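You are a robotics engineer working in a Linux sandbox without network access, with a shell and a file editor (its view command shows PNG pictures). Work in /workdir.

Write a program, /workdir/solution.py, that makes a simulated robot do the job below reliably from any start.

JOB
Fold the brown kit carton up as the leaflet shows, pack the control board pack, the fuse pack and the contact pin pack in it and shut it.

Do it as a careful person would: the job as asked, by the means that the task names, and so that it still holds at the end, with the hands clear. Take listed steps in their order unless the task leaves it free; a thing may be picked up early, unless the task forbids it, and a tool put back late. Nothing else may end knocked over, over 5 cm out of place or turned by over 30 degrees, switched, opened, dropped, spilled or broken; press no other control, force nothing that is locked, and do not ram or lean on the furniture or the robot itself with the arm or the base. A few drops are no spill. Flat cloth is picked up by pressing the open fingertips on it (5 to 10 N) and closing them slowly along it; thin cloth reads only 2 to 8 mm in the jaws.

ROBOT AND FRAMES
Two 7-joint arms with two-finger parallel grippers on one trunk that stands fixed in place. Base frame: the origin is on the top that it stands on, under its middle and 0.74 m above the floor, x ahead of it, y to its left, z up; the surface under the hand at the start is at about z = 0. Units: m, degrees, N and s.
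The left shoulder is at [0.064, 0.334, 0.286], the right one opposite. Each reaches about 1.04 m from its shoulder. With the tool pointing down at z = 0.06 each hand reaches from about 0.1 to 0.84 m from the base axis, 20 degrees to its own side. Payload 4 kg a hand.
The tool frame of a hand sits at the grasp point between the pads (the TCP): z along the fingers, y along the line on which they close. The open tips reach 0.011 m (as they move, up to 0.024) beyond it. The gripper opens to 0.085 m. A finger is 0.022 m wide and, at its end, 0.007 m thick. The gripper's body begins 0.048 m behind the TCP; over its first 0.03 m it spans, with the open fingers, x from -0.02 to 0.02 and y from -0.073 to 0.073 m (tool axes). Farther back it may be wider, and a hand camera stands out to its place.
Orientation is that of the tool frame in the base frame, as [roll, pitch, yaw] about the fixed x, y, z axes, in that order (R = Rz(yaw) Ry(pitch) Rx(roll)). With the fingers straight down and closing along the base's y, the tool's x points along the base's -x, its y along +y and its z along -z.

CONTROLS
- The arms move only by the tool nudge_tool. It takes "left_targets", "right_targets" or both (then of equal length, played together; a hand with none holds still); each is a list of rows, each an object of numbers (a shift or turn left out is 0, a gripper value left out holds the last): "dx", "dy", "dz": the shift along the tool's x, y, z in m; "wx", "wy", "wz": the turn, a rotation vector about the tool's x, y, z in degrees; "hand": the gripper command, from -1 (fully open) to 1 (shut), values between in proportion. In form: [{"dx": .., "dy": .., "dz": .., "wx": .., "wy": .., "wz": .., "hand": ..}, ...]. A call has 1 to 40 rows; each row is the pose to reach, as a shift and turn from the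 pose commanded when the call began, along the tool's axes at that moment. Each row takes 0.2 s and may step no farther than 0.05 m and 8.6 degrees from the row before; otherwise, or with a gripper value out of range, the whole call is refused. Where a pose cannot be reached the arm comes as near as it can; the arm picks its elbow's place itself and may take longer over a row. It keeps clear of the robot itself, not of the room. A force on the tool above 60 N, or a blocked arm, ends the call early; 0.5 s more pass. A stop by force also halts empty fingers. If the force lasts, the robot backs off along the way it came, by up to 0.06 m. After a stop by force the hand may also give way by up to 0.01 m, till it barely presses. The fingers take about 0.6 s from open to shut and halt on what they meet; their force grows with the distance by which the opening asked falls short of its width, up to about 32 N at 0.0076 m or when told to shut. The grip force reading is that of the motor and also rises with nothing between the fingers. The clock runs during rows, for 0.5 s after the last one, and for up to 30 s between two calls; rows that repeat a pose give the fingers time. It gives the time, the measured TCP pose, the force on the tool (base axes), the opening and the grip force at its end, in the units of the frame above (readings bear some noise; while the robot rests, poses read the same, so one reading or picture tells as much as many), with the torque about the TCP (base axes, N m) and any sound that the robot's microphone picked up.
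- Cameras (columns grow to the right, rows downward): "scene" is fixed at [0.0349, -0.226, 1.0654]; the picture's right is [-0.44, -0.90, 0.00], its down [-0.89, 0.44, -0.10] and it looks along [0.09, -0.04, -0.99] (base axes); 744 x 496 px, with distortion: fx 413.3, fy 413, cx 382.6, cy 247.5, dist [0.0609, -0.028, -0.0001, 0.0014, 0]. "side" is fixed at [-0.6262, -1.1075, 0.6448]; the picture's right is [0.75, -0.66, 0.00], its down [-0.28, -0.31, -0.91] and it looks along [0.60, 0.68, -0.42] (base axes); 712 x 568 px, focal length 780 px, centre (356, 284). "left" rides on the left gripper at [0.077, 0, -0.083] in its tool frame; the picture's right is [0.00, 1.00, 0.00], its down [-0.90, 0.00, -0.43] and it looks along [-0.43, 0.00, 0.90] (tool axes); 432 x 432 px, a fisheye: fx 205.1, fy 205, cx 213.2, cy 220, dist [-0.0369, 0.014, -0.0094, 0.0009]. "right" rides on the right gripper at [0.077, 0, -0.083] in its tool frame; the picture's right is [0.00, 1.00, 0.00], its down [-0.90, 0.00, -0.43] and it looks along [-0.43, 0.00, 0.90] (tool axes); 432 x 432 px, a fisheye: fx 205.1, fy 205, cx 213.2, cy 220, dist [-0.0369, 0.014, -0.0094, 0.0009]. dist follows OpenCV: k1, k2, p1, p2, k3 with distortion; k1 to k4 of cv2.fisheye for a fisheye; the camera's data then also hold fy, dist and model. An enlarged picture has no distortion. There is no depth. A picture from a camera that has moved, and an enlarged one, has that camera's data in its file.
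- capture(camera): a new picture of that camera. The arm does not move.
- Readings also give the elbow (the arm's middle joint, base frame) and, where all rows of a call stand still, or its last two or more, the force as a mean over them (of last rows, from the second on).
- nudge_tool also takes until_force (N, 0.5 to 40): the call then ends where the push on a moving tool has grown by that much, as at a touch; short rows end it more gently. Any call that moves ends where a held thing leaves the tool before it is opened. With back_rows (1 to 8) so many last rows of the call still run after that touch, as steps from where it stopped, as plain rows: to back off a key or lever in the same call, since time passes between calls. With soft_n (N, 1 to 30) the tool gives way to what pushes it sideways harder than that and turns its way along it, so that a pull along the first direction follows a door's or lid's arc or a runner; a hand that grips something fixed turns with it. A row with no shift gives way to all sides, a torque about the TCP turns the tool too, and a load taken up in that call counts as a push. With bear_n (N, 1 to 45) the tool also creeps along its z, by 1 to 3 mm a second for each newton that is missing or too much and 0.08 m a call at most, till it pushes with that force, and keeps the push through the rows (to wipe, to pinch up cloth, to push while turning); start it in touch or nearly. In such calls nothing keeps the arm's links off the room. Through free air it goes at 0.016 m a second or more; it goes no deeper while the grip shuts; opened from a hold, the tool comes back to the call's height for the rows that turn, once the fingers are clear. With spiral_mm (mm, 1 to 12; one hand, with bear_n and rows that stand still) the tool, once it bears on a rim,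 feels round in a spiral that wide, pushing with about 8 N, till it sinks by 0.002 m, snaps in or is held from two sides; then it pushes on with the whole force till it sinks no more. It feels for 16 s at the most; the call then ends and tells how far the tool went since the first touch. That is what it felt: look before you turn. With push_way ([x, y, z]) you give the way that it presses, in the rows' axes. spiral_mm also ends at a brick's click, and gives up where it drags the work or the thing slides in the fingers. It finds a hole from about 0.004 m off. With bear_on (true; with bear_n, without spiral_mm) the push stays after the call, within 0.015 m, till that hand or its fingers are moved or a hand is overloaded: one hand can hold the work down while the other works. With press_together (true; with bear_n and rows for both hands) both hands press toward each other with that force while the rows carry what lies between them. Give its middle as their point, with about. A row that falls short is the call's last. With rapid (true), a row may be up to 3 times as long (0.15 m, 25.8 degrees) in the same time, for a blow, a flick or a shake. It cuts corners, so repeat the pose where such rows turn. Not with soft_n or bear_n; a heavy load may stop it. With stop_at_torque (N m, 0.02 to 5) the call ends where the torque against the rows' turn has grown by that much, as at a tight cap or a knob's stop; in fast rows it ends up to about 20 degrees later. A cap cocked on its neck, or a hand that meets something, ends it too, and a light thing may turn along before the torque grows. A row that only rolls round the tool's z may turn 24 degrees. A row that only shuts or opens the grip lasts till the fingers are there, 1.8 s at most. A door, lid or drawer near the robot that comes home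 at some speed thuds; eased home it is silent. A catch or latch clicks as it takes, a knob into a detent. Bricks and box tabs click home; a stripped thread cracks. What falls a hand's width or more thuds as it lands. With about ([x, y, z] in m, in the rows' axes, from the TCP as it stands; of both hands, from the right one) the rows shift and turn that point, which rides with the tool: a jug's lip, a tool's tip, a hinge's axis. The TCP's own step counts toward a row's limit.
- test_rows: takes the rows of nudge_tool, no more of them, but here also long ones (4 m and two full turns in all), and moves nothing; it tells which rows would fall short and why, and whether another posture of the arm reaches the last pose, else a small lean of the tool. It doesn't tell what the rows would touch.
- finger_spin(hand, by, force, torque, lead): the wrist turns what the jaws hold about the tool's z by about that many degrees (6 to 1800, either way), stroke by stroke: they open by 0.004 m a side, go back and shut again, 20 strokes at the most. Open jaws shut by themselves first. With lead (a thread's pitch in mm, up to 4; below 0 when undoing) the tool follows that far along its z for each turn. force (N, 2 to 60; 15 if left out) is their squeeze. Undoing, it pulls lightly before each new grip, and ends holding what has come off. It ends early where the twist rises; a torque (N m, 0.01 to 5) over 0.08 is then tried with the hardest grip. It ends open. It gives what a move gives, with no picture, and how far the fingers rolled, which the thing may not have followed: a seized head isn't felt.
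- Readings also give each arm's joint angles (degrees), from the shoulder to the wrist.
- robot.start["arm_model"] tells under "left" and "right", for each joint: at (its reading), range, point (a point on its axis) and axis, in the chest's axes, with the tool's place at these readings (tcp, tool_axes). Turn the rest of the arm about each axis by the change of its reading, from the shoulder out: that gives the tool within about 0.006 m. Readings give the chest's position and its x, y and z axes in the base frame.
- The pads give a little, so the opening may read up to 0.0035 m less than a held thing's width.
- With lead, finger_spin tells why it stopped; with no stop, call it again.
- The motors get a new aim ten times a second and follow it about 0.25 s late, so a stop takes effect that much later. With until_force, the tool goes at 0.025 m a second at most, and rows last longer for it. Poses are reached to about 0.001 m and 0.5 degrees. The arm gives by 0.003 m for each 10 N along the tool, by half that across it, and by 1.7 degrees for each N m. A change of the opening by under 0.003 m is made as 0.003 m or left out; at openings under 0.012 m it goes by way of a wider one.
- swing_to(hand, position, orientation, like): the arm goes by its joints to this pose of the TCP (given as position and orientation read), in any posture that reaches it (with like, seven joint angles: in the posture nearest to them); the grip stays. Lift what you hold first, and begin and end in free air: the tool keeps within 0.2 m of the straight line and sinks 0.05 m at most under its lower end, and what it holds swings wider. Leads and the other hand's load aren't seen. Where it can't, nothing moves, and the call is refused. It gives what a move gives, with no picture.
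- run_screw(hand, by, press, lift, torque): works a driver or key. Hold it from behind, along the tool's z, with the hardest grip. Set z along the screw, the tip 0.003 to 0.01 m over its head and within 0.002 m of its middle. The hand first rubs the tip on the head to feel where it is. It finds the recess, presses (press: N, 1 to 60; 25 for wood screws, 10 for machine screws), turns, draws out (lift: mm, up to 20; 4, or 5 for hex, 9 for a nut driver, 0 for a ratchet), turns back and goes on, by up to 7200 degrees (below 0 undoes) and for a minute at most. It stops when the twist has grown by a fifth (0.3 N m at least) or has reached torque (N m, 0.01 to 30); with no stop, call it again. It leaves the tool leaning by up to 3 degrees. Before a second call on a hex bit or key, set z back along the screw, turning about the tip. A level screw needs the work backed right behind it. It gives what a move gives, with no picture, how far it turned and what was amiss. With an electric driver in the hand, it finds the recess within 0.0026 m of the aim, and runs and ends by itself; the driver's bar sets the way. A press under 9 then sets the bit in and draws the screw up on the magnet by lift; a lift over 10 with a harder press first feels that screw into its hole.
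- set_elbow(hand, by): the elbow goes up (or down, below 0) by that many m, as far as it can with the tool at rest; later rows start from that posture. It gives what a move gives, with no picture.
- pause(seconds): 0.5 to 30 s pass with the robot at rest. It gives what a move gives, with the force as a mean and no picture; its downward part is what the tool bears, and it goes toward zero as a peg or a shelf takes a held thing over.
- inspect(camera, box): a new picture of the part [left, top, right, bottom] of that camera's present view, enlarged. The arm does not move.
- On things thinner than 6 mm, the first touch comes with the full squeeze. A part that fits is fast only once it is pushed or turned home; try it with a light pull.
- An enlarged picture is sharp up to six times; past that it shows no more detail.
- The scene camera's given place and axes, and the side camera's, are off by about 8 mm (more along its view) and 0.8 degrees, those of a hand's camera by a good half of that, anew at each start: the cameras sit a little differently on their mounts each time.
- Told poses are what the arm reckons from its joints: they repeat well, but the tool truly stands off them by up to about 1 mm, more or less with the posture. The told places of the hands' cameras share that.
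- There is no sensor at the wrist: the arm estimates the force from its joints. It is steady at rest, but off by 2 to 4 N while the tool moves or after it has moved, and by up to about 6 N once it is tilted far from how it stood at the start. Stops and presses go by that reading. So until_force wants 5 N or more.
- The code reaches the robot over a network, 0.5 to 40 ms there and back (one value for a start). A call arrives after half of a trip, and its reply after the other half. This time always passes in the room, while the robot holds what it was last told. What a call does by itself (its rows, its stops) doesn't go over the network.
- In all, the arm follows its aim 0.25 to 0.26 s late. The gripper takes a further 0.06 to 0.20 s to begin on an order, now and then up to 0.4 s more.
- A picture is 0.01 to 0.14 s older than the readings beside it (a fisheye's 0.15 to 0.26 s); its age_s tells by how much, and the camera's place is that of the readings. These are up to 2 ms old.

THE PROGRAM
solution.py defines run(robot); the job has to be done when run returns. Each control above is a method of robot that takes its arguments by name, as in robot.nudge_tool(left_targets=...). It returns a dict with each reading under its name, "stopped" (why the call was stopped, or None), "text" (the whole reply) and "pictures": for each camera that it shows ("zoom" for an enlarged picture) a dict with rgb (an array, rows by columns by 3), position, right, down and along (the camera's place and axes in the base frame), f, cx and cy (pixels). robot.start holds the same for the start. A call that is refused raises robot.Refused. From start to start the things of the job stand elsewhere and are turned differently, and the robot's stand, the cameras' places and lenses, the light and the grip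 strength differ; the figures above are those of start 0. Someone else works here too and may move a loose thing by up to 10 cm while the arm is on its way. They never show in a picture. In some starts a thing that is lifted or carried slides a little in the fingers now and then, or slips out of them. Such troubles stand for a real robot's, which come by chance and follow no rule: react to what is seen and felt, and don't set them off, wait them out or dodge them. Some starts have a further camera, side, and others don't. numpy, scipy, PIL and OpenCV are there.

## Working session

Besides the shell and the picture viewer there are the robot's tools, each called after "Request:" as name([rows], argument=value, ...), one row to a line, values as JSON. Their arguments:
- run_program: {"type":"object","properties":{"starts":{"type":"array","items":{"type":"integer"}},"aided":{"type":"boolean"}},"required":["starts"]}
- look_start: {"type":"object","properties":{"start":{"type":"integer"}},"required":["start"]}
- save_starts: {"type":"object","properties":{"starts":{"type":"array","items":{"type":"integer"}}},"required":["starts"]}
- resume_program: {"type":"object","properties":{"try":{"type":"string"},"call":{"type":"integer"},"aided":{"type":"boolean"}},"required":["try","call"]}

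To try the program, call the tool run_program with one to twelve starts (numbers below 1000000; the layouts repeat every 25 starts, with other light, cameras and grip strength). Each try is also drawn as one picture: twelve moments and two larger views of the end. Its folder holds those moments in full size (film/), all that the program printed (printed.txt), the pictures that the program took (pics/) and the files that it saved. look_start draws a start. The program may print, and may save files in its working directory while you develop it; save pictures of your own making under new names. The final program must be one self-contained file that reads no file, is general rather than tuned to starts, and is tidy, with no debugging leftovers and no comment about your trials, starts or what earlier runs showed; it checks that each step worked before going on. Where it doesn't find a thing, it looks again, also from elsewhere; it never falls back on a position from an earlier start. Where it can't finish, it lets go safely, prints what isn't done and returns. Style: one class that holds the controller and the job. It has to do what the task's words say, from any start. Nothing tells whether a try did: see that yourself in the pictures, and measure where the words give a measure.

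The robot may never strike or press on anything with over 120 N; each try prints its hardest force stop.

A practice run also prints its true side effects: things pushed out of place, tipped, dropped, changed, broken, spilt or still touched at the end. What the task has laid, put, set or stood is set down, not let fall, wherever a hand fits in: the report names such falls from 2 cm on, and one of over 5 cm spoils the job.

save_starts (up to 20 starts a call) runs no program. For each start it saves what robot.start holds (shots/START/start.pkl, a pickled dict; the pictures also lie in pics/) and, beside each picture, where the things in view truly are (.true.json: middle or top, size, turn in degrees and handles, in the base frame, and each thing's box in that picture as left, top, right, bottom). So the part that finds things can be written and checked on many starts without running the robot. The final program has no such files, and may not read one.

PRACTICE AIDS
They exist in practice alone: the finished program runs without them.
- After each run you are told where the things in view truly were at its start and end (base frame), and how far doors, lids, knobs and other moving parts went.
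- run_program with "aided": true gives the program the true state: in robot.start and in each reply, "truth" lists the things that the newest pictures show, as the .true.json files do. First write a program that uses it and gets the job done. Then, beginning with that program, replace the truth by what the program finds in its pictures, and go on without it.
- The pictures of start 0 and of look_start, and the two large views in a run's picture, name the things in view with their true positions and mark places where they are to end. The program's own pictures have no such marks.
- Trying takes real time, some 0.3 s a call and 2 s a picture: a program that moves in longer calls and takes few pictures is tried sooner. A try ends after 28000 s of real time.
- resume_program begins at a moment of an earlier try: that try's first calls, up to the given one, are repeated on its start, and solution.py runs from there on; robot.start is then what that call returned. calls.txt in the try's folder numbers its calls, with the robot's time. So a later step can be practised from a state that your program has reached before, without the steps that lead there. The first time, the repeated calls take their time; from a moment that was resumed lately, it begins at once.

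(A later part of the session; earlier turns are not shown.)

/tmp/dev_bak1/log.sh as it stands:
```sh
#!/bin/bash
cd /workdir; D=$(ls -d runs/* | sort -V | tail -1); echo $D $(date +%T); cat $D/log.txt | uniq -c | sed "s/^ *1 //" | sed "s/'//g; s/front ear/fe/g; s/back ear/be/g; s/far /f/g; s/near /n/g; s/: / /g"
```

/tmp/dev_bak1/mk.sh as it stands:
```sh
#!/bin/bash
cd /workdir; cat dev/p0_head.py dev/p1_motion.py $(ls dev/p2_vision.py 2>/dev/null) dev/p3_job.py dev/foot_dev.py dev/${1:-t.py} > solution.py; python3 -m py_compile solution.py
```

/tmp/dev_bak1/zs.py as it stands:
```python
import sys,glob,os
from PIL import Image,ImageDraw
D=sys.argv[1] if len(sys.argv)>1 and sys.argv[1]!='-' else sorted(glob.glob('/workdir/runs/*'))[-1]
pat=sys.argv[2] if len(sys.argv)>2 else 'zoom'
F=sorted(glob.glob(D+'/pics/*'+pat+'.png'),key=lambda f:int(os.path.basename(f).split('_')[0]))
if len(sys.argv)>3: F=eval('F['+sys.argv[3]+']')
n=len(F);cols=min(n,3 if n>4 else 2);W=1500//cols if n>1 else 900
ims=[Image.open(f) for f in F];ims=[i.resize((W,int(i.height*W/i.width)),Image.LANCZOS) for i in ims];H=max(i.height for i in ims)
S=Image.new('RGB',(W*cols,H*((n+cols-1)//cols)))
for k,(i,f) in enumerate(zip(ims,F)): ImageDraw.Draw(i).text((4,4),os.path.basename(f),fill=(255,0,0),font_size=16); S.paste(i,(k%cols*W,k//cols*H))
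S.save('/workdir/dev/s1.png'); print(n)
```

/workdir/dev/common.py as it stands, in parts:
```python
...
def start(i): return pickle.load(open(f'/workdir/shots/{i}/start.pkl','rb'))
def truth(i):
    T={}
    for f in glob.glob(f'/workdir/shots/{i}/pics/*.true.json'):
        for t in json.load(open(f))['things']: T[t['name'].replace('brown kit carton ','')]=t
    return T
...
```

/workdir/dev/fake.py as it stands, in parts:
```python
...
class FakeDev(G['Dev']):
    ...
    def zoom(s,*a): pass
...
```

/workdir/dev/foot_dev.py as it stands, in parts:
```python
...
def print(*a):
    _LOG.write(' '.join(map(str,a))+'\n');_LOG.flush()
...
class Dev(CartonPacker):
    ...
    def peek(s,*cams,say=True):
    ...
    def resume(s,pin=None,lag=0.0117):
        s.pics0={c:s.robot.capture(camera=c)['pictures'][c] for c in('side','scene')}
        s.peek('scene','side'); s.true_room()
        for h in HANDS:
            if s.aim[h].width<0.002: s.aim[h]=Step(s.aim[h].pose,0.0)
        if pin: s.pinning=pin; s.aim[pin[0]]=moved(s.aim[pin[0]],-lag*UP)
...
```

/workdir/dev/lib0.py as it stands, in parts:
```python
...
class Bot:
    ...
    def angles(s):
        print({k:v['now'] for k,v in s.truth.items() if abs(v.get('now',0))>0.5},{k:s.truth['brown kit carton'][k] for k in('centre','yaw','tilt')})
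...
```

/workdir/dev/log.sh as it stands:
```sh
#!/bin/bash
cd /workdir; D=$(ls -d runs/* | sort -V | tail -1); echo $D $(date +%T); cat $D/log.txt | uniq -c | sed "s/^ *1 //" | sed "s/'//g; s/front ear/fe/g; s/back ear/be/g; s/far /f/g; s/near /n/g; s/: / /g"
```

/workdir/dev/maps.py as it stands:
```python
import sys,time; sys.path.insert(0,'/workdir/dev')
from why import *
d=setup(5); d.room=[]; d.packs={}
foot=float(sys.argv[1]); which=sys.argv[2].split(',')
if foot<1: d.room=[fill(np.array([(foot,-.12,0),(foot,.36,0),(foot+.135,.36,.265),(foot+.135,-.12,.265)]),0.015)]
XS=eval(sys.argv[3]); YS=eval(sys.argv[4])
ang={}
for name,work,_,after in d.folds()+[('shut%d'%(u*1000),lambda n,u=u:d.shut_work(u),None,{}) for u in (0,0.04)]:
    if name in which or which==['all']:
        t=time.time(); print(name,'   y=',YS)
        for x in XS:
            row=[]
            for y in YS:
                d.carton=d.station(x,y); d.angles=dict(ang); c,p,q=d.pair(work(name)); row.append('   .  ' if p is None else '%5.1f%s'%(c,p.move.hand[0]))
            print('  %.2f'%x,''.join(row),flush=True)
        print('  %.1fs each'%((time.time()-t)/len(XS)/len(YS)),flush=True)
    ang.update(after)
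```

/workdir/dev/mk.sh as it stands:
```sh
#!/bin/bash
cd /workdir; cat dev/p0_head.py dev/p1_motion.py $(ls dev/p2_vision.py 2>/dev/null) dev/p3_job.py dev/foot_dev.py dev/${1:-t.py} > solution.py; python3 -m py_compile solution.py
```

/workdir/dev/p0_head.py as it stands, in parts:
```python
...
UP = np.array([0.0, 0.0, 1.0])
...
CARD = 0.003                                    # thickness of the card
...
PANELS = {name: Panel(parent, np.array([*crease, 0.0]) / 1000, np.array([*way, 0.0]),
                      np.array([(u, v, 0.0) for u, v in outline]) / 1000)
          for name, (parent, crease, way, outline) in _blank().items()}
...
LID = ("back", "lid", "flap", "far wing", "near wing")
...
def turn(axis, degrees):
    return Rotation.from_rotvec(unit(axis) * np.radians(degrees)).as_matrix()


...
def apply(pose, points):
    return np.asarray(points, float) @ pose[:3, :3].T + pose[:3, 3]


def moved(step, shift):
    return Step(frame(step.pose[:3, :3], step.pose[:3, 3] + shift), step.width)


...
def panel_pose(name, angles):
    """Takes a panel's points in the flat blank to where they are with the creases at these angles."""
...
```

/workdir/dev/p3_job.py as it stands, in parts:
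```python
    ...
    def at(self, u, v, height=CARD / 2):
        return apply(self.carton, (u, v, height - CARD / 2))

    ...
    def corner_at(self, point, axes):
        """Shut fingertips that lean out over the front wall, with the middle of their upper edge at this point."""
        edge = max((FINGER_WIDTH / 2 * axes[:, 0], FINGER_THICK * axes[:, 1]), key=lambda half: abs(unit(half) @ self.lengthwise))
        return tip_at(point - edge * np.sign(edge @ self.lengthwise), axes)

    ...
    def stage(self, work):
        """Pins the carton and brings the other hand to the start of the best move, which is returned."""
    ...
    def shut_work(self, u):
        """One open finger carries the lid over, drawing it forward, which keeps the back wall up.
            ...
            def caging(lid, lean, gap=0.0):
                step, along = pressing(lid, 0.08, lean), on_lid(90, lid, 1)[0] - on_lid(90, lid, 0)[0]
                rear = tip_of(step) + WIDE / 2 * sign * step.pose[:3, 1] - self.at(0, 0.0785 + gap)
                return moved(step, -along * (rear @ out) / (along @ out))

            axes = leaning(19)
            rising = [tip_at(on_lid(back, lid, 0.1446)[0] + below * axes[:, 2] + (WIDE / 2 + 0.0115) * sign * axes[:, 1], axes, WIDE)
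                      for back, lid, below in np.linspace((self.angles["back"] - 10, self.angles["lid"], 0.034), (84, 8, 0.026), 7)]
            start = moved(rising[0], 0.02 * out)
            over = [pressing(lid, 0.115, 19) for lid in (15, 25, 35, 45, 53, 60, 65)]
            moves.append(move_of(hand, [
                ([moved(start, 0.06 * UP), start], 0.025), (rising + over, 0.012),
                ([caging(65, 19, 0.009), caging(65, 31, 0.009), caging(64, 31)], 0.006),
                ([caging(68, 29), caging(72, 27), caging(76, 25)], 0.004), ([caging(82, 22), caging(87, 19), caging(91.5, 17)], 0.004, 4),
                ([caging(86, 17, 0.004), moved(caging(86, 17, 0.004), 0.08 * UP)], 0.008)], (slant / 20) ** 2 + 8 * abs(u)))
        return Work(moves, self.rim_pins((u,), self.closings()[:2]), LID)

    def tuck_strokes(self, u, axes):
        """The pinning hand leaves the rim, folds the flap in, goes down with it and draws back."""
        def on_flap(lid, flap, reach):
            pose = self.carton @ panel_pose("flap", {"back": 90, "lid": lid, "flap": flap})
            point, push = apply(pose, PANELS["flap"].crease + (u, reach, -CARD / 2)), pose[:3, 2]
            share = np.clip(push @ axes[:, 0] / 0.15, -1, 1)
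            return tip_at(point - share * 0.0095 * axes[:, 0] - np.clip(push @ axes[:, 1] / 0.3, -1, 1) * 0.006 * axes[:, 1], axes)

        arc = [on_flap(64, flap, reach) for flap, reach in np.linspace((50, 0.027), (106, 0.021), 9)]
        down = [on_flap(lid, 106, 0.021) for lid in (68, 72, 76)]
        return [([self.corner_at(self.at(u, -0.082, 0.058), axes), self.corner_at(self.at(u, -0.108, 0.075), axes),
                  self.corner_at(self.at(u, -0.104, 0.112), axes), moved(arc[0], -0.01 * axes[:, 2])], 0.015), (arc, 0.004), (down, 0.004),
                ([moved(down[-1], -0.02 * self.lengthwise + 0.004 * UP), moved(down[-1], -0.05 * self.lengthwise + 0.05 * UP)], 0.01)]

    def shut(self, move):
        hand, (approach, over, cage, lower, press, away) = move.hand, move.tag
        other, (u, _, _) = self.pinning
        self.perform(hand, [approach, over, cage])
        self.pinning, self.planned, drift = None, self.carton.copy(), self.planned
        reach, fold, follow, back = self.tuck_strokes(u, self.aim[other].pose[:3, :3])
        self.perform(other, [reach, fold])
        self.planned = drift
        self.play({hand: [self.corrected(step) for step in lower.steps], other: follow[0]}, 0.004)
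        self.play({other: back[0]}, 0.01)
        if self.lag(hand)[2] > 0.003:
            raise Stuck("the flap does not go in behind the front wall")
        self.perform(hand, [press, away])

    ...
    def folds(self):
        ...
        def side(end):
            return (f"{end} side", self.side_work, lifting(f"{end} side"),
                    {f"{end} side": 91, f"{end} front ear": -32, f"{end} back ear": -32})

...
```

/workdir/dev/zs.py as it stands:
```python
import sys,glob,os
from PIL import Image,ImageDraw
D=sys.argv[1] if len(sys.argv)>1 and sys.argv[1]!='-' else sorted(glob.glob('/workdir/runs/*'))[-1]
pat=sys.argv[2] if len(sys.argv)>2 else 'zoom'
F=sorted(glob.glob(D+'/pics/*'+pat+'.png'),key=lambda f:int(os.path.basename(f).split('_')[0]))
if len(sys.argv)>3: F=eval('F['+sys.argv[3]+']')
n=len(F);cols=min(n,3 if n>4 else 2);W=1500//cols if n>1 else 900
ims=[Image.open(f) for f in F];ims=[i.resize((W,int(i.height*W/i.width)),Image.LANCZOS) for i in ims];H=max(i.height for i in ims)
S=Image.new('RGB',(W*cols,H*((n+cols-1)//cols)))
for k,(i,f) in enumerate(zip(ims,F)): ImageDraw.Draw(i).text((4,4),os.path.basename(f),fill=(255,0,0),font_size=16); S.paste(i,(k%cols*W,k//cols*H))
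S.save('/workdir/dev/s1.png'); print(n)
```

```bash
cd /workdir; pkill -f maps.py; python3 dev/zs.py runs/062_start30 zoom -6:; grep -n "" runs/062_start30/log.txt | sed "s/'//g; s/front ear/fe/g; s/back ear/be/g; s/far /f/g; s/near /n/g; s/: / /g; s/np.float64//g" | grep -v 'REFUSED\|==' | cut -c1-150 | head -64
```

```text
6
1:#1 t0 TRUE [ 0.2236 -0.1342] -3.1 {}
2:fuse pack aside 22.4
3:control board pack aside 42.6
4:drag [ 0.2332 -0.077 ] -0.7591707137583361 55.9
6:#38 stage left [0.07, 0.0, -1.0, -0.0, -1.0, -0.0] pin (right, ((-0.06), 0.045, 0.014)) [0.19, -0.19, -0.96, 1.0, 0.0, 0.0] 23s/15s
7:#48 t97 [ 0.2318 -0.0766] -1.4 {fside 87.0, ffe -17.3, fbe -17.3}
15:#59 stage left [-0.07, 0.0, -1.0, -0.0, 1.0, 0.0] pin (right, ((0.06), 0.045, 0.014)) [-0.19, 0.19, -0.96, -0.0, -1.0, -0.0] 39s/25s
16:#88 t184 [ 0.2438 -0.0784] 3.3 {nside 89.7, nfe -28.5, nbe -28.5}
24:#97 stage right [0.0, 0.0, -1.0, 0.0, -1.0, 0.0] pin (left, (0, 0.1, 0.014)) [0.0, 0.0, -1.0, -0.0, 1.0, -0.0] 14s/11s
25:#102 t210 [ 0.2396 -0.0802] 3.2 {ffe 84.0, fside 86.7}
27:#108 stage left [0.0, 0.0, -1.0, -0.0, 1.0, 0.0] pin (right, (0, -0.1, 0.014)) [-0.28, 0.0, -0.96, 0.0, -1.0, 0.0] 10s/9s
28:#113 t234 [ 0.2396 -0.0802] 3.2 {fbe 83.9, fside 83.8}
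36:#122 stage left [0.0, -0.21, -0.98, -1.0, 0.0, 0.0] pin (right, (0, 0.1, 0.014)) [-0.28, 0.0, -0.96, 0.0, -1.0, 0.0] 26s/17s
37:#127 t265 [ 0.25  -0.068] 6.9 {nfe 97.4, nside 79.7}
39:#133 stage left [-0.21, 0.0, -0.98, 0.0, 1.0, 0.0] pin (right, (0, -0.1, 0.014)) [-0.28, 0.0, -0.96, 0.0, -1.0, 0.0] 18s/12s
40:#138 t291 [ 0.249 -0.072] 6.9 {nbe 84.1, nside 84.2}
55:#153 stage left [0.0, -0.07, -1.0, -1.0, -0.0, 0.0] pin (right, (0, 0.15, 0.014)) [0.5, 0.0, -0.87, 1.0, 0.0, 1.0] 30s/28s
56:#162 t340 [ 0.2487 -0.066 ] 7.1 {rim 9.2, inner 33.7}
58:#164 stage left [-0.0, -0.07, -1.0, -1.0, -0.0, 0.0] pin (right, (0, 0.15, 0.014)) [0.5, -0.0, -0.87, 1.0, -0.0, 1.0] 5s/2s
59:#174 t368 [ 0.2487 -0.066 ] 7.1 {front 48.6}
61:#176 stage left [-0.0, -0.07, -1.0, 0.0, 1.0, -0.0] pin (right, (0, 0.15, 0.014)) [0.5, -0.0, -0.87, 1.0, -0.0, 1.0] 11s/5s
62  #177 t374 l tip [   0.4 -133.4   63.1] lag [ 0.4 -0.3 -0.4] F [ 0. -0.  2.] w 0.0 
63      {front 48.6, rim 9.5, inner 42.1}
64  #179 t378 l tip [  0.1 -55.4  58.5] lag [ 0.1 -1.1  2.1] F [-1. -4.  6.] w 0.0 
65      {front 91.0, rim 18.8, inner 69.4}
66  #181 t382 l tip [  0.5 -49.2  24. ] lag [ 0.5  4.1 10.6] F [ 0. 12. 25.] w 0.0 
67      {front 89.1, rim 37.4, inner 112.6}
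68  #183 t385 l tip [  0.7 -62.7  10.1] lag [ 0.6  5.6 14. ] F [-3. 20. 33.] w 0.0 
69      {front 90.2, rim 65.3, inner 114.5}
70  #185 t386 l tip [  1.3 -65.8   6.5] lag [1.2 8.1 6.5] F [-2. 17. 19.] w 0.0 
71      {front 90.0, rim 68.9, inner 111.1}
72  #187 nudge_tool [heard click, click]
73  #187 t388 l tip [  1.2 -66.3   4.6] lag [ 1.2  7.9 14.5] F [-2. 24. 37.] w 0.0 
74      {front 89.6, rim 80.9, inner 99.6}
75  #189 t390 l tip [ -0.6 -71.7  62. ] lag [-0.6  0.4  0. ] F [-1.  1.  1.] w 0.0 
76      {front 89.5, rim 81.1, inner 98.0}
77  #191 t392 l tip [ -0.2 -73.   49.1] lag [-0.2 -0.9 13.1] F [-2.  6. 26.] w 0.0 
78      {front 89.5, rim 81.2, inner 97.8}
79  #193 t393 l tip [ -0.5 -72.1 100.5] lag [-0.5 -0.1  0.5] F [ 1. -1. -1.] w 0.0 
80      {front 89.5, rim 81.3, inner 97.7}
81:#195 t393 [ 0.25  -0.072] 6.9 {front 89.5, rim 81.3, inner 97.7, fside None, nside None, ffe 89.6, nfe 89.6}
86:drag [ 0.2514 -0.1034] 3.3033847267641665 428.3
87:drag [ 0.2496 -0.109 ] 1.1451131283865053 436.0
94:#224 stage left [0.0, 0.41, -0.91, -1.0, -0.0, -0.0] pin (right, (0, 0, 0.014)) [-0.28, 0.0, -0.96, 0.0, -1.0, 0.0] 12s/11s
95:#234 t471 [ 0.2502 -0.1098] 1.3 {flap 49.5}
97:#241 stage right [-0.07, -0.0, -1.0, -0.0, 1.0, 0.0] pin (left, ((0.055), 0.175, 0.014)) [-0.5, -0.0, -0.87, -1.0, -0.0, 1.0] 14s/16s
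98:#250 t512 [ 0.2523 -0.1104] 1.0 {nwing 87.1}
106:#265 stage right [0.07, -0.0, -1.0, -0.0, -1.0, -0.0] pin (left, ((-0.055), 0.175, 0.014)) [0.35, 0.35, -0.87, 0.0, -1.0, -0.0] 58s/56s
107:#275 t594 [ 0.2516 -0.1104] 1.0 {fwing 86.5}
109:#283 stage left [0.0, 0.34, -0.94, 1.0, -0.0, 0.0] pin (right, (0.045, -0.078, 0.008)) [-0.2, 0.59, -0.78, -1.0, 0.0, 0.0] 16s/16s
110:#291 t624 [ 0.2524 -0.1126] 1.8 {back 37.7, lid None}
111:fuse pack 309 655.5 [32.6 38.1 12. ]
112:control board pack 324 684.3 [-34.   -5.6  13. ]
113:contact pin pack 338 709.3 [ 36.4 -22.1  12. ]
114  #343 t726 r tip [ 28.  -81.1  61.1] lag [-0.4 -0.2 -0.1] F [-2.  1.  1.] w 0.0 
115  #344 t728 r tip [ 28.3 -80.9  47.4] lag [-0.1 -0.1  6. ] F [ 0. -2. 19.] w 0.0 
116:#345 stage left [-0.21, -0.33, -0.92, 0.0, -1.0, 0.0] pin (right, (0.03, -0.078, 0.008)) [-0.2, 0.59, -0.78, -1.0, -0.0, 0.0] 26s/18s
117  #346 t729 l tip [ 18.7 308.8  39.6] lag [-0.   0.5 -0.3] F [-1.  0.  2.] w 0.0847 
118      {lid -0.5, flap 49.4, fwing 86.5}
119  #348 t736 l tip [16.7 20.  85.8] lag [ 0.1  0.1 -0. ] F [-0.  1.  2.] w 0.0852 
120      {back 90.5, lid 64.9, flap 49.3, fwing 86.9}
121  #350 t739 l tip [14.9 42.8 66.7] lag [-0.4  0.7  0.2] F [-2.  2.  1.] w 0.0852 
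122      {back 90.5, lid 64.0, flap 49.2, fwing 86.8}
123  #352 t742 r tip [ 28.8 -75.1 116.2] lag [-0.3  0.3 -0.5] F [-1. -1. -0.] w 0.0 
```

View /workdir/dev/s1.png

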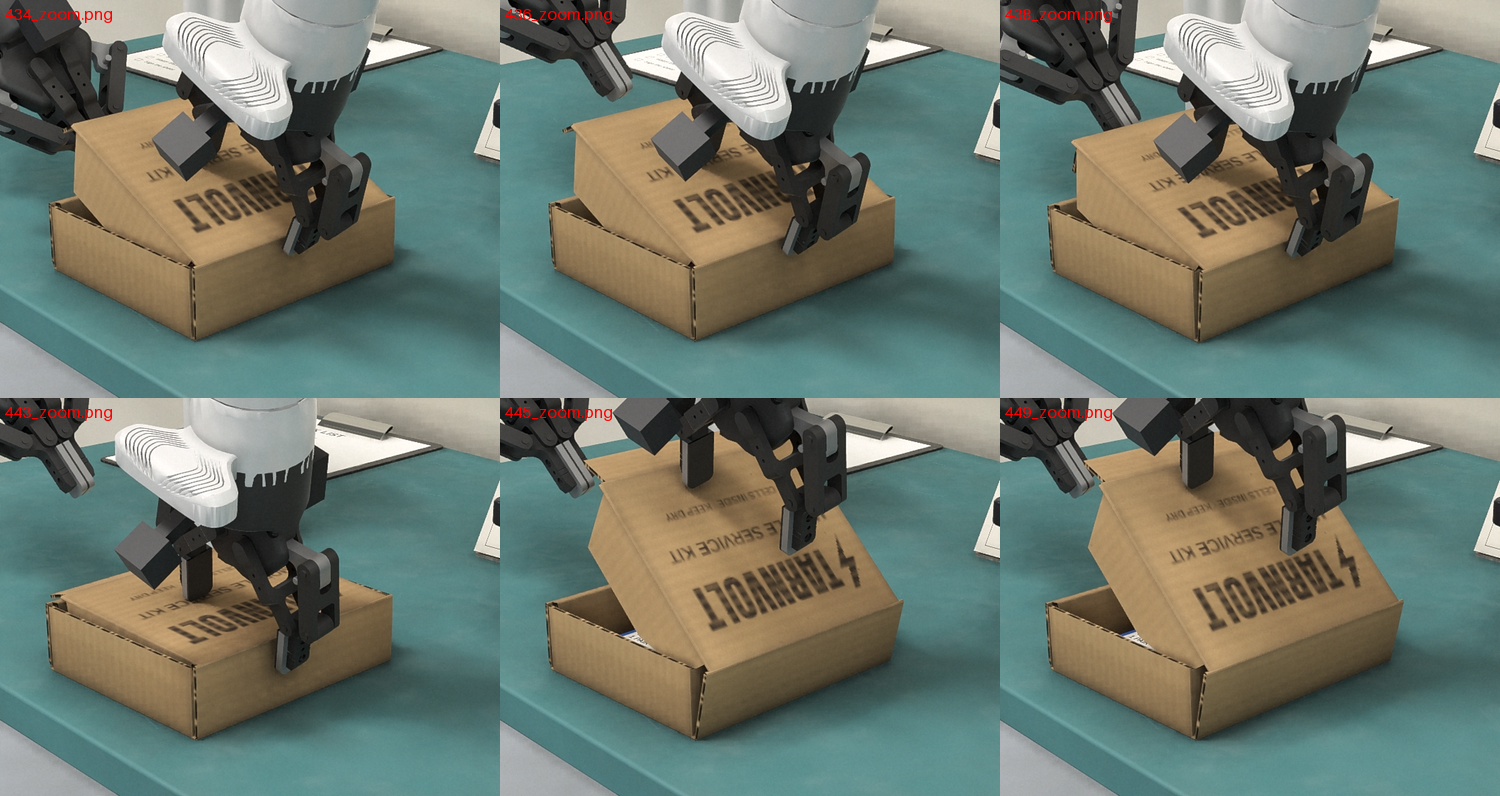

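```bash
cd /workdir; python3 - <<'E'
s=open('dev/p3_job.py').read()
a=s.index("    def tuck_strokes"); b=s.index("    def shut(self")
s=s[:a]+'''    def tuck_strokes(self, u, pinning):
        """The pinning hand leaves the rim, folds the flap in with the edge of its fingertips, goes down with it
        and draws back. It goes a little farther than the flap, since both hands give."""
        lean = np.degrees(np.arctan2(pinning[:, 2] @ self.lengthwise, -pinning[2, 2]))
        axes = turn(np.cross(UP, self.lengthwise), lean - 13) @ pinning

        def on_flap(lid, flap, reach, farther):
            pose = self.carton @ panel_pose("flap", {"back": 90, "lid": lid, "flap": flap})
            return self.corner_at(apply(pose, PANELS["flap"].crease + (u, reach, -CARD / 2)) + farther * self.lengthwise, axes)

        arc = [on_flap(*place) for place in np.linspace((64, self.angles["flap"] - 8, 0.033, 0), (64, 102, 0.025, 0.005), 10)]
        down = [on_flap(lid, 102, reach, 0.005) for lid, reach in ((68, 0.024), (73, 0.023), (78, 0.021))]
        return [([self.corner_at(self.at(u, -0.082, 0.058), pinning), self.corner_at(self.at(u, -0.108, 0.075), pinning),
                  self.corner_at(self.at(u, -0.102, 0.118), axes), moved(arc[0], -0.008 * axes[:, 2])], 0.015), (arc, 0.004), (down, 0.004),
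                ([moved(down[-1], -0.02 * self.lengthwise + 0.004 * UP), moved(down[-1], -0.05 * self.lengthwise + 0.05 * UP)], 0.01)]

'''+s[b:]
s=s.replace("[caging(68, 29), caging(72, 27), caging(76, 25)]","[caging(68, 29), caging(73, 27), caging(78, 24)]")
open('dev/p3_job.py','w').write(s)
E
cat > dev/t2.py <<'E'
def trial(d):
    d.resume()
    d.packs={}
    d.loud=True; d.show=LID+('rim',); d.watch=(d.at(0,-0.02,0.06),0.13)
    d.shut(d.stage(d.shut_work(0.03))); d.robot.pause(seconds=5); d.peek('scene','side'); d.zoom('side',*d.watch)
E
dev/mk.sh t2.py; sed -n 336,340p runs/062_start30/calls.txt
```

```text
336 707.6 s nudge_tool
337 709.3 s nudge_tool
338 709.4 s capture
339 710.8 s nudge_tool
340 716.2 s swing_to
```

Request:
resume_program(try="runs/062_start30", call=338, aided=true)

```text
start 30: the program ran to its end; ended at 764 s after 33 calls; force stops 0; side effects: none; picture: runs/063_start30/film.png
truly, at the start (base frame, m): brown kit carton middle [0.224, -0.134, 0.002], turned -3.0 degrees; control board pack middle [0.197, 0.263, 0.01], turned 39.0 degrees; brown kit carton inside top [0.224, -0.132, 0.003], turned -3.0 degrees; fuse pack middle [0.318, 0.268, 0.009], turned -61.0 degrees; contact pin pack middle [0.278, -0.442, 0.009], turned 5.0 degrees; brown kit carton right lid wing middle [0.34, 0.059, 0.002], turned to 0.0 degrees (shut 90.0, open 0.0); brown kit carton right back ear middle [0.344, -0.04, 0.002], turned to 0.0 degrees (shut 90.0, open 0.0); brown kit carton right front ear middle [0.333, -0.243, 0.002], turned to -0.0 degrees (shut 90.0, open 0.0); brown kit carton lid middle [0.234, 0.062, 0.002], turned to 0.0 degrees (shut 90.0, open 0.0); brown kit carton lid flap middle [0.239, 0.153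, 0.002], turned to 0.0 degrees (shut 90.0, open 0.0); brown kit carton right side middle [0.339, -0.14, 0.002], turned to 0.0 degrees (shut 90.0, open 0.0); brown kit carton inner wall middle [0.215, -0.289, 0.002], turned to 0.0 degrees (shut 90.0, open 0.0); brown kit carton wall top middle [0.217, -0.262, 0.002], turned to -0.0 degrees (shut 90.0, open 0.0); brown kit carton back wall middle [0.229, -0.034, 0.002], turned to -0.0 degrees (shut 90.0, open 0.0); brown kit carton front wall middle [0.218, -0.235, 0.002], turned to -0.0 degrees (shut 90.0, open 0.0); brown kit carton left lid wing middle [0.129, 0.071, 0.002], turned to 0.0 degrees (shut 90.0, open 0.0)
truly, at the end (base frame, m): brown kit carton middle [0.254, -0.11, 0.002], turned 2.0 degrees; control board pack middle [0.219, -0.12, 0.013], turned 92.0 degrees; brown kit carton inside top [0.253, -0.109, 0.003], turned 2.0 degrees; fuse pack middle [0.284, -0.074, 0.012], turned 2.0 degrees; contact pin pack middle [0.29, -0.134, 0.012], turned 92.0 degrees; brown kit carton lid middle [0.253, -0.103, 0.057], turned to 86.4 degrees (shut 90.0, open 0.0); brown kit carton wall top middle [0.257, -0.184, 0.05], turned to 80.6 degrees (shut 90.0, open 0.0); brown kit carton lid flap middle [0.256, -0.176, 0.045], turned to 91.5 degrees (shut 90.0, open 0.0); brown kit carton back wall middle [0.25, -0.033, 0.026], turned to 87.5 degrees (shut 90.0, open 0.0); brown kit carton front wall middle [0.257, -0.187, 0.026], turned to 89.5 degrees (shut 90.0, open 0.0); brown kit carton right front ear middle [0.319, -0.181, 0.026], turned to 89.6 degrees (shut 90.0, open 0.0); brown kit carton inner wall middle [0.256, -0.18, 0.027], turned to 98.4 degrees (shut 90.0, open 0.0); brown kit carton right back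 ear middle [0.315, -0.034, 0.026], turned to 89.4 degrees (shut 90.0, open 0.0); brown kit carton right lid wing middle [0.358, -0.102, 0.06], turned to -7.0 degrees (shut 90.0, open 0.0); brown kit carton right side middle [0.345, -0.107, 0.026], turned to 88.9 degrees (shut 90.0, open 0.0); brown kit carton left back ear middle [0.186, -0.04, 0.026], turned to 89.4 degrees (shut 90.0, open 0.0)
truly, parts that move: brown kit carton right lid wing turns from 90 (shut) to 0 (open) degrees: 0 at the start, -15.5 to 1.5 on the way, -7 at the end; brown kit carton right back ear turns from 90 (shut) to 0 (open) degrees: 0 at the start, -39.2 to 145.1 on the way, 89.4 at the end; brown kit carton right front ear turns from 90 (shut) to 0 (open) degrees: -0 at the start, -39.3 to 145.2 on the way, 89.6 at the end; brown kit carton lid turns from 90 (shut) to 0 (open) degrees: 0 at the start, -0.5 to 91.4 on the way, 86.4 at the end; brown kit carton lid flap turns from 90 (shut) to 0 (open) degrees: 0 at the start, 0 to 104.2 on the way, 91.5 at the end; brown kit carton right side turns from 90 (shut) to 0 (open) degrees: 0 at the start, 0 to 149.5 on the way, 88.9 at the end; brown kit carton inner wall turns from 90 (shut) to 0 (open) degrees: 0 at the start, 0 to 117.3 on the way, 98.4 at the end; brown kit carton wall top turns from 90 (shut) to 0 (open) degrees: -0 at the start, -0 to 81.1 on the way, 80.6 at the end
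```

```bash
cd /workdir; dev/log.sh | cut -c1-190 | tail -50; python3 dev/zs.py - zoom -6:
```

```text
runs/063_start30 14:46:30
#4 t708 TRUE [ 0.2526 -0.1088] 1.9 {front 89.5, rim 80.7, inner 98.3, back 37.6, fside 88.8, ffe 89.6, fbe 84.3, nside 88.8, nfe 89.6, nbe 84.3}
  #10 t726 r tip [ 28.1 -80.7  61.3] lag [-0.3  0.2  0.1] F [-1.  1.  1.] w 0.0 
  #11 t727 r tip [ 28.7 -80.7  47.4] lag [0.3 0.  6. ] F [-1. -1. 20.] w 0.0 
#12 stage left [-0.21, -0.33, -0.92, 0.0, -1.0, 0.0] pin (right, (0.03, -0.078, 0.008)) [-0.2, 0.59, -0.78, -1.0, -0.0, 0.0] 19s/20s
  #13 t729 l tip [ 18.4 308.6  39.5] lag [-0.4  0.1 -0.1] F [-0.  1.  2.] w 0.0847 
      {rim 80.7, lid -0.5, flap 51.9, fwing 0.0}
  #15 t736 l tip [16.5 20.1 85.8] lag [-0.2  0.2 -0. ] F [-1.  1.  1.] w 0.0852 
      {rim 80.7, back 90.5, lid 65.0, flap 51.9, fwing 0.0}
  #17 t739 l tip [15.3 42.2 66.7] lag [0.  0.1 0.1] F [-1.  3.  0.] w 0.0852 
      {rim 80.7, back 90.5, lid 64.0, flap 51.9, fwing 0.0}
  #19 t741 r tip [ 30.2 -96.1 109. ] lag [0.2 0.2 0.2] F [-0. -2.  2.] w 0.0 
      {rim 80.6, back 90.5, lid 63.7, flap 51.9, fwing 0.0, nwing 87.9}
  #21 t745 r tip [ 28.6 -66.7  85.2] lag [ 0.1 -1.5 -0.7] F [-3. -5.  1.] w 0.0 
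      {rim 80.6, back 87.8, lid 66.1, flap 104.2, fwing 0.0}
  #23 t747 l tip [16.3 41.5 53.5] lag [-0.1  1.8  1.1] F [-1.  3.  5.] w 0.0852 
  #23 t747 r tip [ 28.7 -71.5  56.2] lag [ 0.3 -1.   0.3] F [ 0. -3.  2.] w 0.0 
  #24 t749 r tip [  28.7 -121.   105.8] lag [ 0.1 -0.5 -0.1] F [ 0. -0.  1.] w 0.0 
  #25 t751 l tip [17.7 36.7 42.8] lag [ 0.2 -1.   3.9] F [-1.  1.  9.] w 0.0859 
      {rim 80.6, back 87.6, lid 91.4, flap 88.1, fwing -15.5, nwing 87.9}
  #28 t759 l tip [ 17.2  41.5 126.6] lag [-0.2 -0.3  0.5] F [-1. -0. -1.] w 0.0847 
      {rim 80.6, back 87.5, lid 86.4, flap 91.5, fwing -7.0}
#32 t759 TRUE [ 0.2536 -0.1104] 2.3 {front 89.5, rim 80.6, inner 98.4, back 87.5, lid 86.4, flap 91.5, fside 88.9, ffe 89.6, fbe 89.4, fwing -7.0, nbe 89.4}
6
```

View /workdir/dev/s1.png

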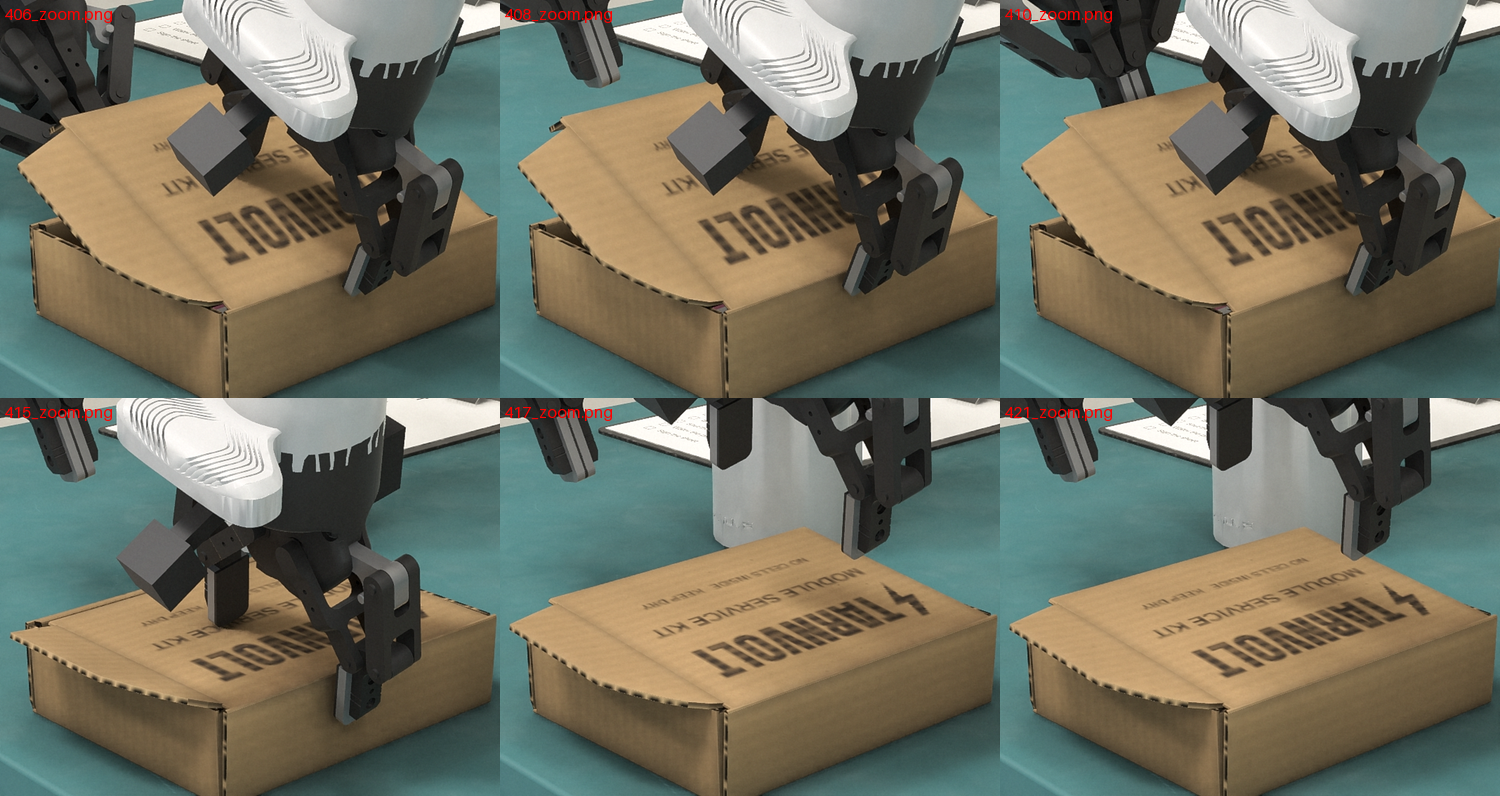

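```bash
cd /workdir
cat dev/common.py; tail -n +19 /tmp/m_30.txt | grep -v each; python3 - <<'E'
import sys; sys.path.insert(0,'dev')
from common import *
import collections
c=collections.Counter()
for i in range(25):
    for n,t in truth(i).items():
        if 'carton' not in n: c[(n,tuple(t.get('size',())))]+=1
print(c)
from PIL import Image
S=Image.new('RGB',(744*2,496*3))
for k,i in enumerate((7,10,23,17,8,21)): S.paste(Image.fromarray(start(i)['pictures']['scene']['rgb']),(k%2*744,k//2*496))
S.save('dev/s1.png')
E
```

```text
import json,pickle,glob,numpy as np,cv2
def start(i): return pickle.load(open(f'/workdir/shots/{i}/start.pkl','rb'))
def truth(i):
    T={}
    for f in glob.glob(f'/workdir/shots/{i}/pics/*.true.json'):
        for t in json.load(open(f))['things']: T[t['name'].replace('brown kit carton ','')]=t
    return T
def load(path):
    c=json.load(open(path+'.json')); c['rgb']=cv2.imread(path+'.png')[:,:,::-1].copy(); return c
def project(c,P):
    P=np.asarray(P,float); R=np.array([c['right'],c['down'],c['along']]); q=(P-np.array(c['position']))@R.T
    z=np.maximum(q[...,2],1e-6); x=q[...,0]/z; y=q[...,1]/z; d=c.get('dist')
    if c.get('model')=='fisheye':
        r=np.hypot(q[...,0],q[...,1]); t=np.arctan2(r,q[...,2]); t2=t*t
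        s=t*(1+t2*(d[0]+t2*(d[1]+t2*(d[2]+t2*d[3]))))/np.maximum(r,1e-9); x=q[...,0]*s; y=q[...,1]*s
    elif d is not None:
        r2=x*x+y*y; k=1+r2*(d[0]+r2*(d[1]+r2*d[4])); x,y=x*k+2*d[2]*x*y+d[3]*(r2+2*x*x),y*k+d[2]*(r2+2*y*y)+2*d[3]*x*y
    return np.stack([c['cx']+c['f']*x,c['cy']+c.get('fy',c['f'])*y],-1)
def ortho(c,x0,x1,y0,y1,res,z=0.0,M=None):
    # picture: up = +x, left = +y
    X,Y=np.meshgrid(np.arange(x1,x0,-res),np.arange(y1,y0,-res),indexing='ij')
    P=np.stack([X,Y,np.full_like(X,z)],-1)
    if M is not None: P=P@M[:3,:3].T+M[:3,3]
    uv=project(c,P).astype(np.float32)
    return cv2.remap(c['rgb'],uv[...,0],uv[...,1],cv2.INTER_CUBIC)
  0.17   1.9l  1.8l  1.5l  1.5l  4.9l   .     .     .     .     .  
  0.20   2.1l  2.6l  1.6l  3.2l  6.1l   .     .     .     .     .  
far back ear    y= [-0.2, -0.16, -0.12, -0.08, -0.04, 0, 0.04, 0.08, 0.12, 0.16]
  0.10   6.4r  3.4r  1.6r  2.6r  1.7r  1.8r  3.6r   .    6.6r  4.7r
  0.12    .    2.8r  1.4r  1.2r  1.6r  1.2r  2.1r  4.4r  3.4r  3.5r
  0.15    .    4.1r  3.0r  2.6r  2.7r  2.8r  2.7r  4.4r  3.7r  3.3r
  0.17    .     .     .     .     .     .     .     .     .     .  
  0.20    .     .     .     .     .     .     .     .     .     .  
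near front ear    y= [-0.2, -0.16, -0.12, -0.08, -0.04, 0, 0.04, 0.08, 0.12, 0.16]
  0.10    .     .     .    3.1l  3.4l   .     .     .     .     .  
  0.12    .     .     .    2.8l  2.2l  5.5l   .     .     .     .  
  0.15    .     .     .    2.6l  1.6l  3.1l   .     .     .    9.1r
  0.17    .     .     .    2.6l  2.1l  3.4l   .     .     .    6.8r
  0.20    .     .    7.9l  2.8l  2.2l  3.6l  5.2l   .     .    5.1r
near back ear    y= [-0.2, -0.16, -0.12, -0.08, -0.04, 0, 0.04, 0.08, 0.12, 0.16]
  0.10    .     .     .     .     .     .    4.4r  3.2r   .     .  
  0.12    .     .     .     .     .    5.6r  3.3r  2.8r   .     .  
  0.15    .    9.5l   .     .     .    3.3r  2.2r  2.8r   .     .  
  0.17   4.7l  7.2l   .     .     .    3.5r  2.1r  2.8r   .     .  
  0.20   3.0l  5.4l   .     .    5.4r  4.3l  2.2r  2.8r  6.9r   .  
inner    y= [-0.2, -0.16, -0.12, -0.08, -0.04, 0, 0.04, 0.08, 0.12, 0.16]
  0.10    .     .     .     .    3.7l  2.7l  3.0l  7.0l   .     .  
  0.12    .     .     .     .    2.8l  2.0l  2.3l  3.4l  7.4l   .  
  0.15    .     .     .    3.7l  2.7l  2.1l  2.1l  2.5l  2.9l  3.6l
  0.17    .     .    8.3l  2.9l  2.4l  2.0l  2.1r  2.1r  2.2r  2.2r
  0.20   3.8l  3.5l  2.6l  2.2l  2.3l  2.2l  2.1r  1.8r  1.6r  1.7r
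front    y= [-0.2, -0.16, -0.12, -0.08, -0.04, 0, 0.04, 0.08, 0.12, 0.16]
  0.10    .     .     .     .    4.5l  3.9l  4.9l   .     .     .  
  0.12    .     .     .    8.2l  3.1l  3.1l  3.5l  7.6l   .     .  
  0.15    .     .     .    4.2l  2.7l  2.5l  2.4r  3.0r  3.5l  4.3r
  0.17    .     .    5.2l  2.4l  2.4l  2.3l  2.0r  2.0r  2.1r  2.2r
  0.20   3.6l  3.4l  2.6l  2.1l  2.2l  2.2r  1.9r  1.6r  1.6r  1.7r
rim    y= [-0.2, -0.16, -0.12, -0.08, -0.04, 0, 0.04, 0.08, 0.12, 0.16]
  0.10    .     .     .    6.2l  3.3l   .     .     .     .     .  
  0.12    .     .     .    3.0l  2.5l  3.5l   .     .     .     .  
  0.15    .     .    4.3l  2.4l  2.8l  2.7r  3.1r  3.6r  3.5r  4.5r
  0.17    .    4.1l  2.7l  2.5l  2.0l  2.0r  1.7r  2.0r  2.2r  2.4r
  0.20   3.3l  3.0l  2.4l  1.9l  1.8l  1.7r  1.7r  1.6r  1.7r  1.8r
flap    y= [-0.2, -0.16, -0.12, -0.08, -0.04, 0, 0.04, 0.08, 0.12, 0.16]
  0.10   2.9r  2.7r  3.3r  8.2r   .     .     .     .     .     .  
  0.12   2.3r  1.9r  2.6r  5.4r   .     .     .     .     .     .  
  0.15   2.2r  1.9r  2.0r  3.0r  5.5r   .     .     .     .     .  
  0.17   2.1l  2.1r  1.7r  2.0r  3.0r   .     .     .     .    9.9r
  0.20   1.5l  1.7l  2.0l  2.3r  2.3r  3.1r  3.7r  4.1r  5.0r  4.4r
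near wing    y= [-0.2, -0.16, -0.12, -0.08, -0.04, 0, 0.04, 0.08, 0.12, 0.16]
  0.10    .     .     .    1.6r  1.6r   .     .     .     .     .  
  0.12    .     .     .    1.6r  1.6r   .     .     .     .     .  
  0.15    .     .     .    1.6r  1.6r   .     .     .     .     .  
  0.17    .     .    5.5r  2.3r  2.4r   .     .     .     .     .  
  0.20    .     .    4.4r  2.8r  4.6r   .     .     .     .     .  
far wing    y= [-0.2, -0.16, -0.12, -0.08, -0.04, 0, 0.04, 0.08, 0.12, 0.16]
  0.10    .    3.4l  4.3l  5.4r  4.3r  4.2r  9.7r   .     .     .  
  0.12    .    5.0l  5.9l  6.1r  4.7r  4.6r  6.8r   .     .     .  
  0.15    .    6.3l  8.6l  7.8r   .     .    9.9r   .     .     .  
  0.17    .     .     .     .     .     .     .     .     .     .  
  0.20    .     .     .     .     .     .     .     .     .     .  
back    y= [-0.2, -0.16, -0.12, -0.08, -0.04, 0, 0.04, 0.08, 0.12, 0.16]
  0.10    .     .     .     .     .     .     .     .     .     .  
  0.12    .     .     .     .     .     .     .     .     .     .  
  0.15    .     .     .     .     .     .     .     .     .    4.8r
  0.17   4.6l   .     .     .     .    4.2l   .    6.2l   .     .  
  0.20    .     .    3.7l  2.8l  2.7l  3.3l   .     .     .     .  
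shut0    y= [-0.2, -0.16, -0.12, -0.08, -0.04, 0, 0.04, 0.08, 0.12, 0.16]
  0.10    .     .     .     .     .     .     .     .     .     .  
  0.12    .     .     .     .     .     .     .     .     .     .  
  0.15    .     .     .     .     .     .     .     .     .     .  
  0.17   4.8l   .     .     .     .     .     .     .     .     .  
  0.20   3.3l  4.2l   .     .     .     .     .     .     .     .  
shut40    y= [-0.2, -0.16, -0.12, -0.08, -0.04, 0, 0.04, 0.08, 0.12, 0.16]
  0.10    .     .     .     .     .     .     .     .     .     .  
  0.12    .     .     .     .     .     .     .     .     .     .  
  0.15   4.0l  5.1l   .     .     .     .     .     .     .     .  
  0.17   3.1l  3.8l  4.4l  5.1l  6.6l  6.3l  6.3l   .     .    6.1l
  0.20   2.1l  2.9l  3.7l  4.5l   .     .    6.0l  5.2l  5.0l  4.1l
Counter({('control board pack', (0.085, 0.056, 0.02)): 25, ('inside', (0.156, 0.116)): 25, ('fuse pack', (0.06, 0.04, 0.018)): 25, ('contact pin pack', (0.065, 0.036, 0.018)): 25, ('wall top', ()): 17, ('front wall', ()): 17, ('right front ear', ()): 15, ('right side', ()): 15, ('inner wall', ()): 15, ('right back ear', ()): 13, ('left front ear', ()): 13, ('right lid wing', ()): 13, ('back wall', ()): 12, ('leaflet', (0.42, 0.193, 0.265)): 11, ('left side', ()): 11, ('left back ear', ()): 10, ('lid', ()): 10, ('left lid wing', ()): 10, ('clipboard', (0.228, 0.32, 0.018)): 9, ('tape dispenser', (0.15, 0.058, 0.072)): 8, ('lid flap', ()): 8})
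```

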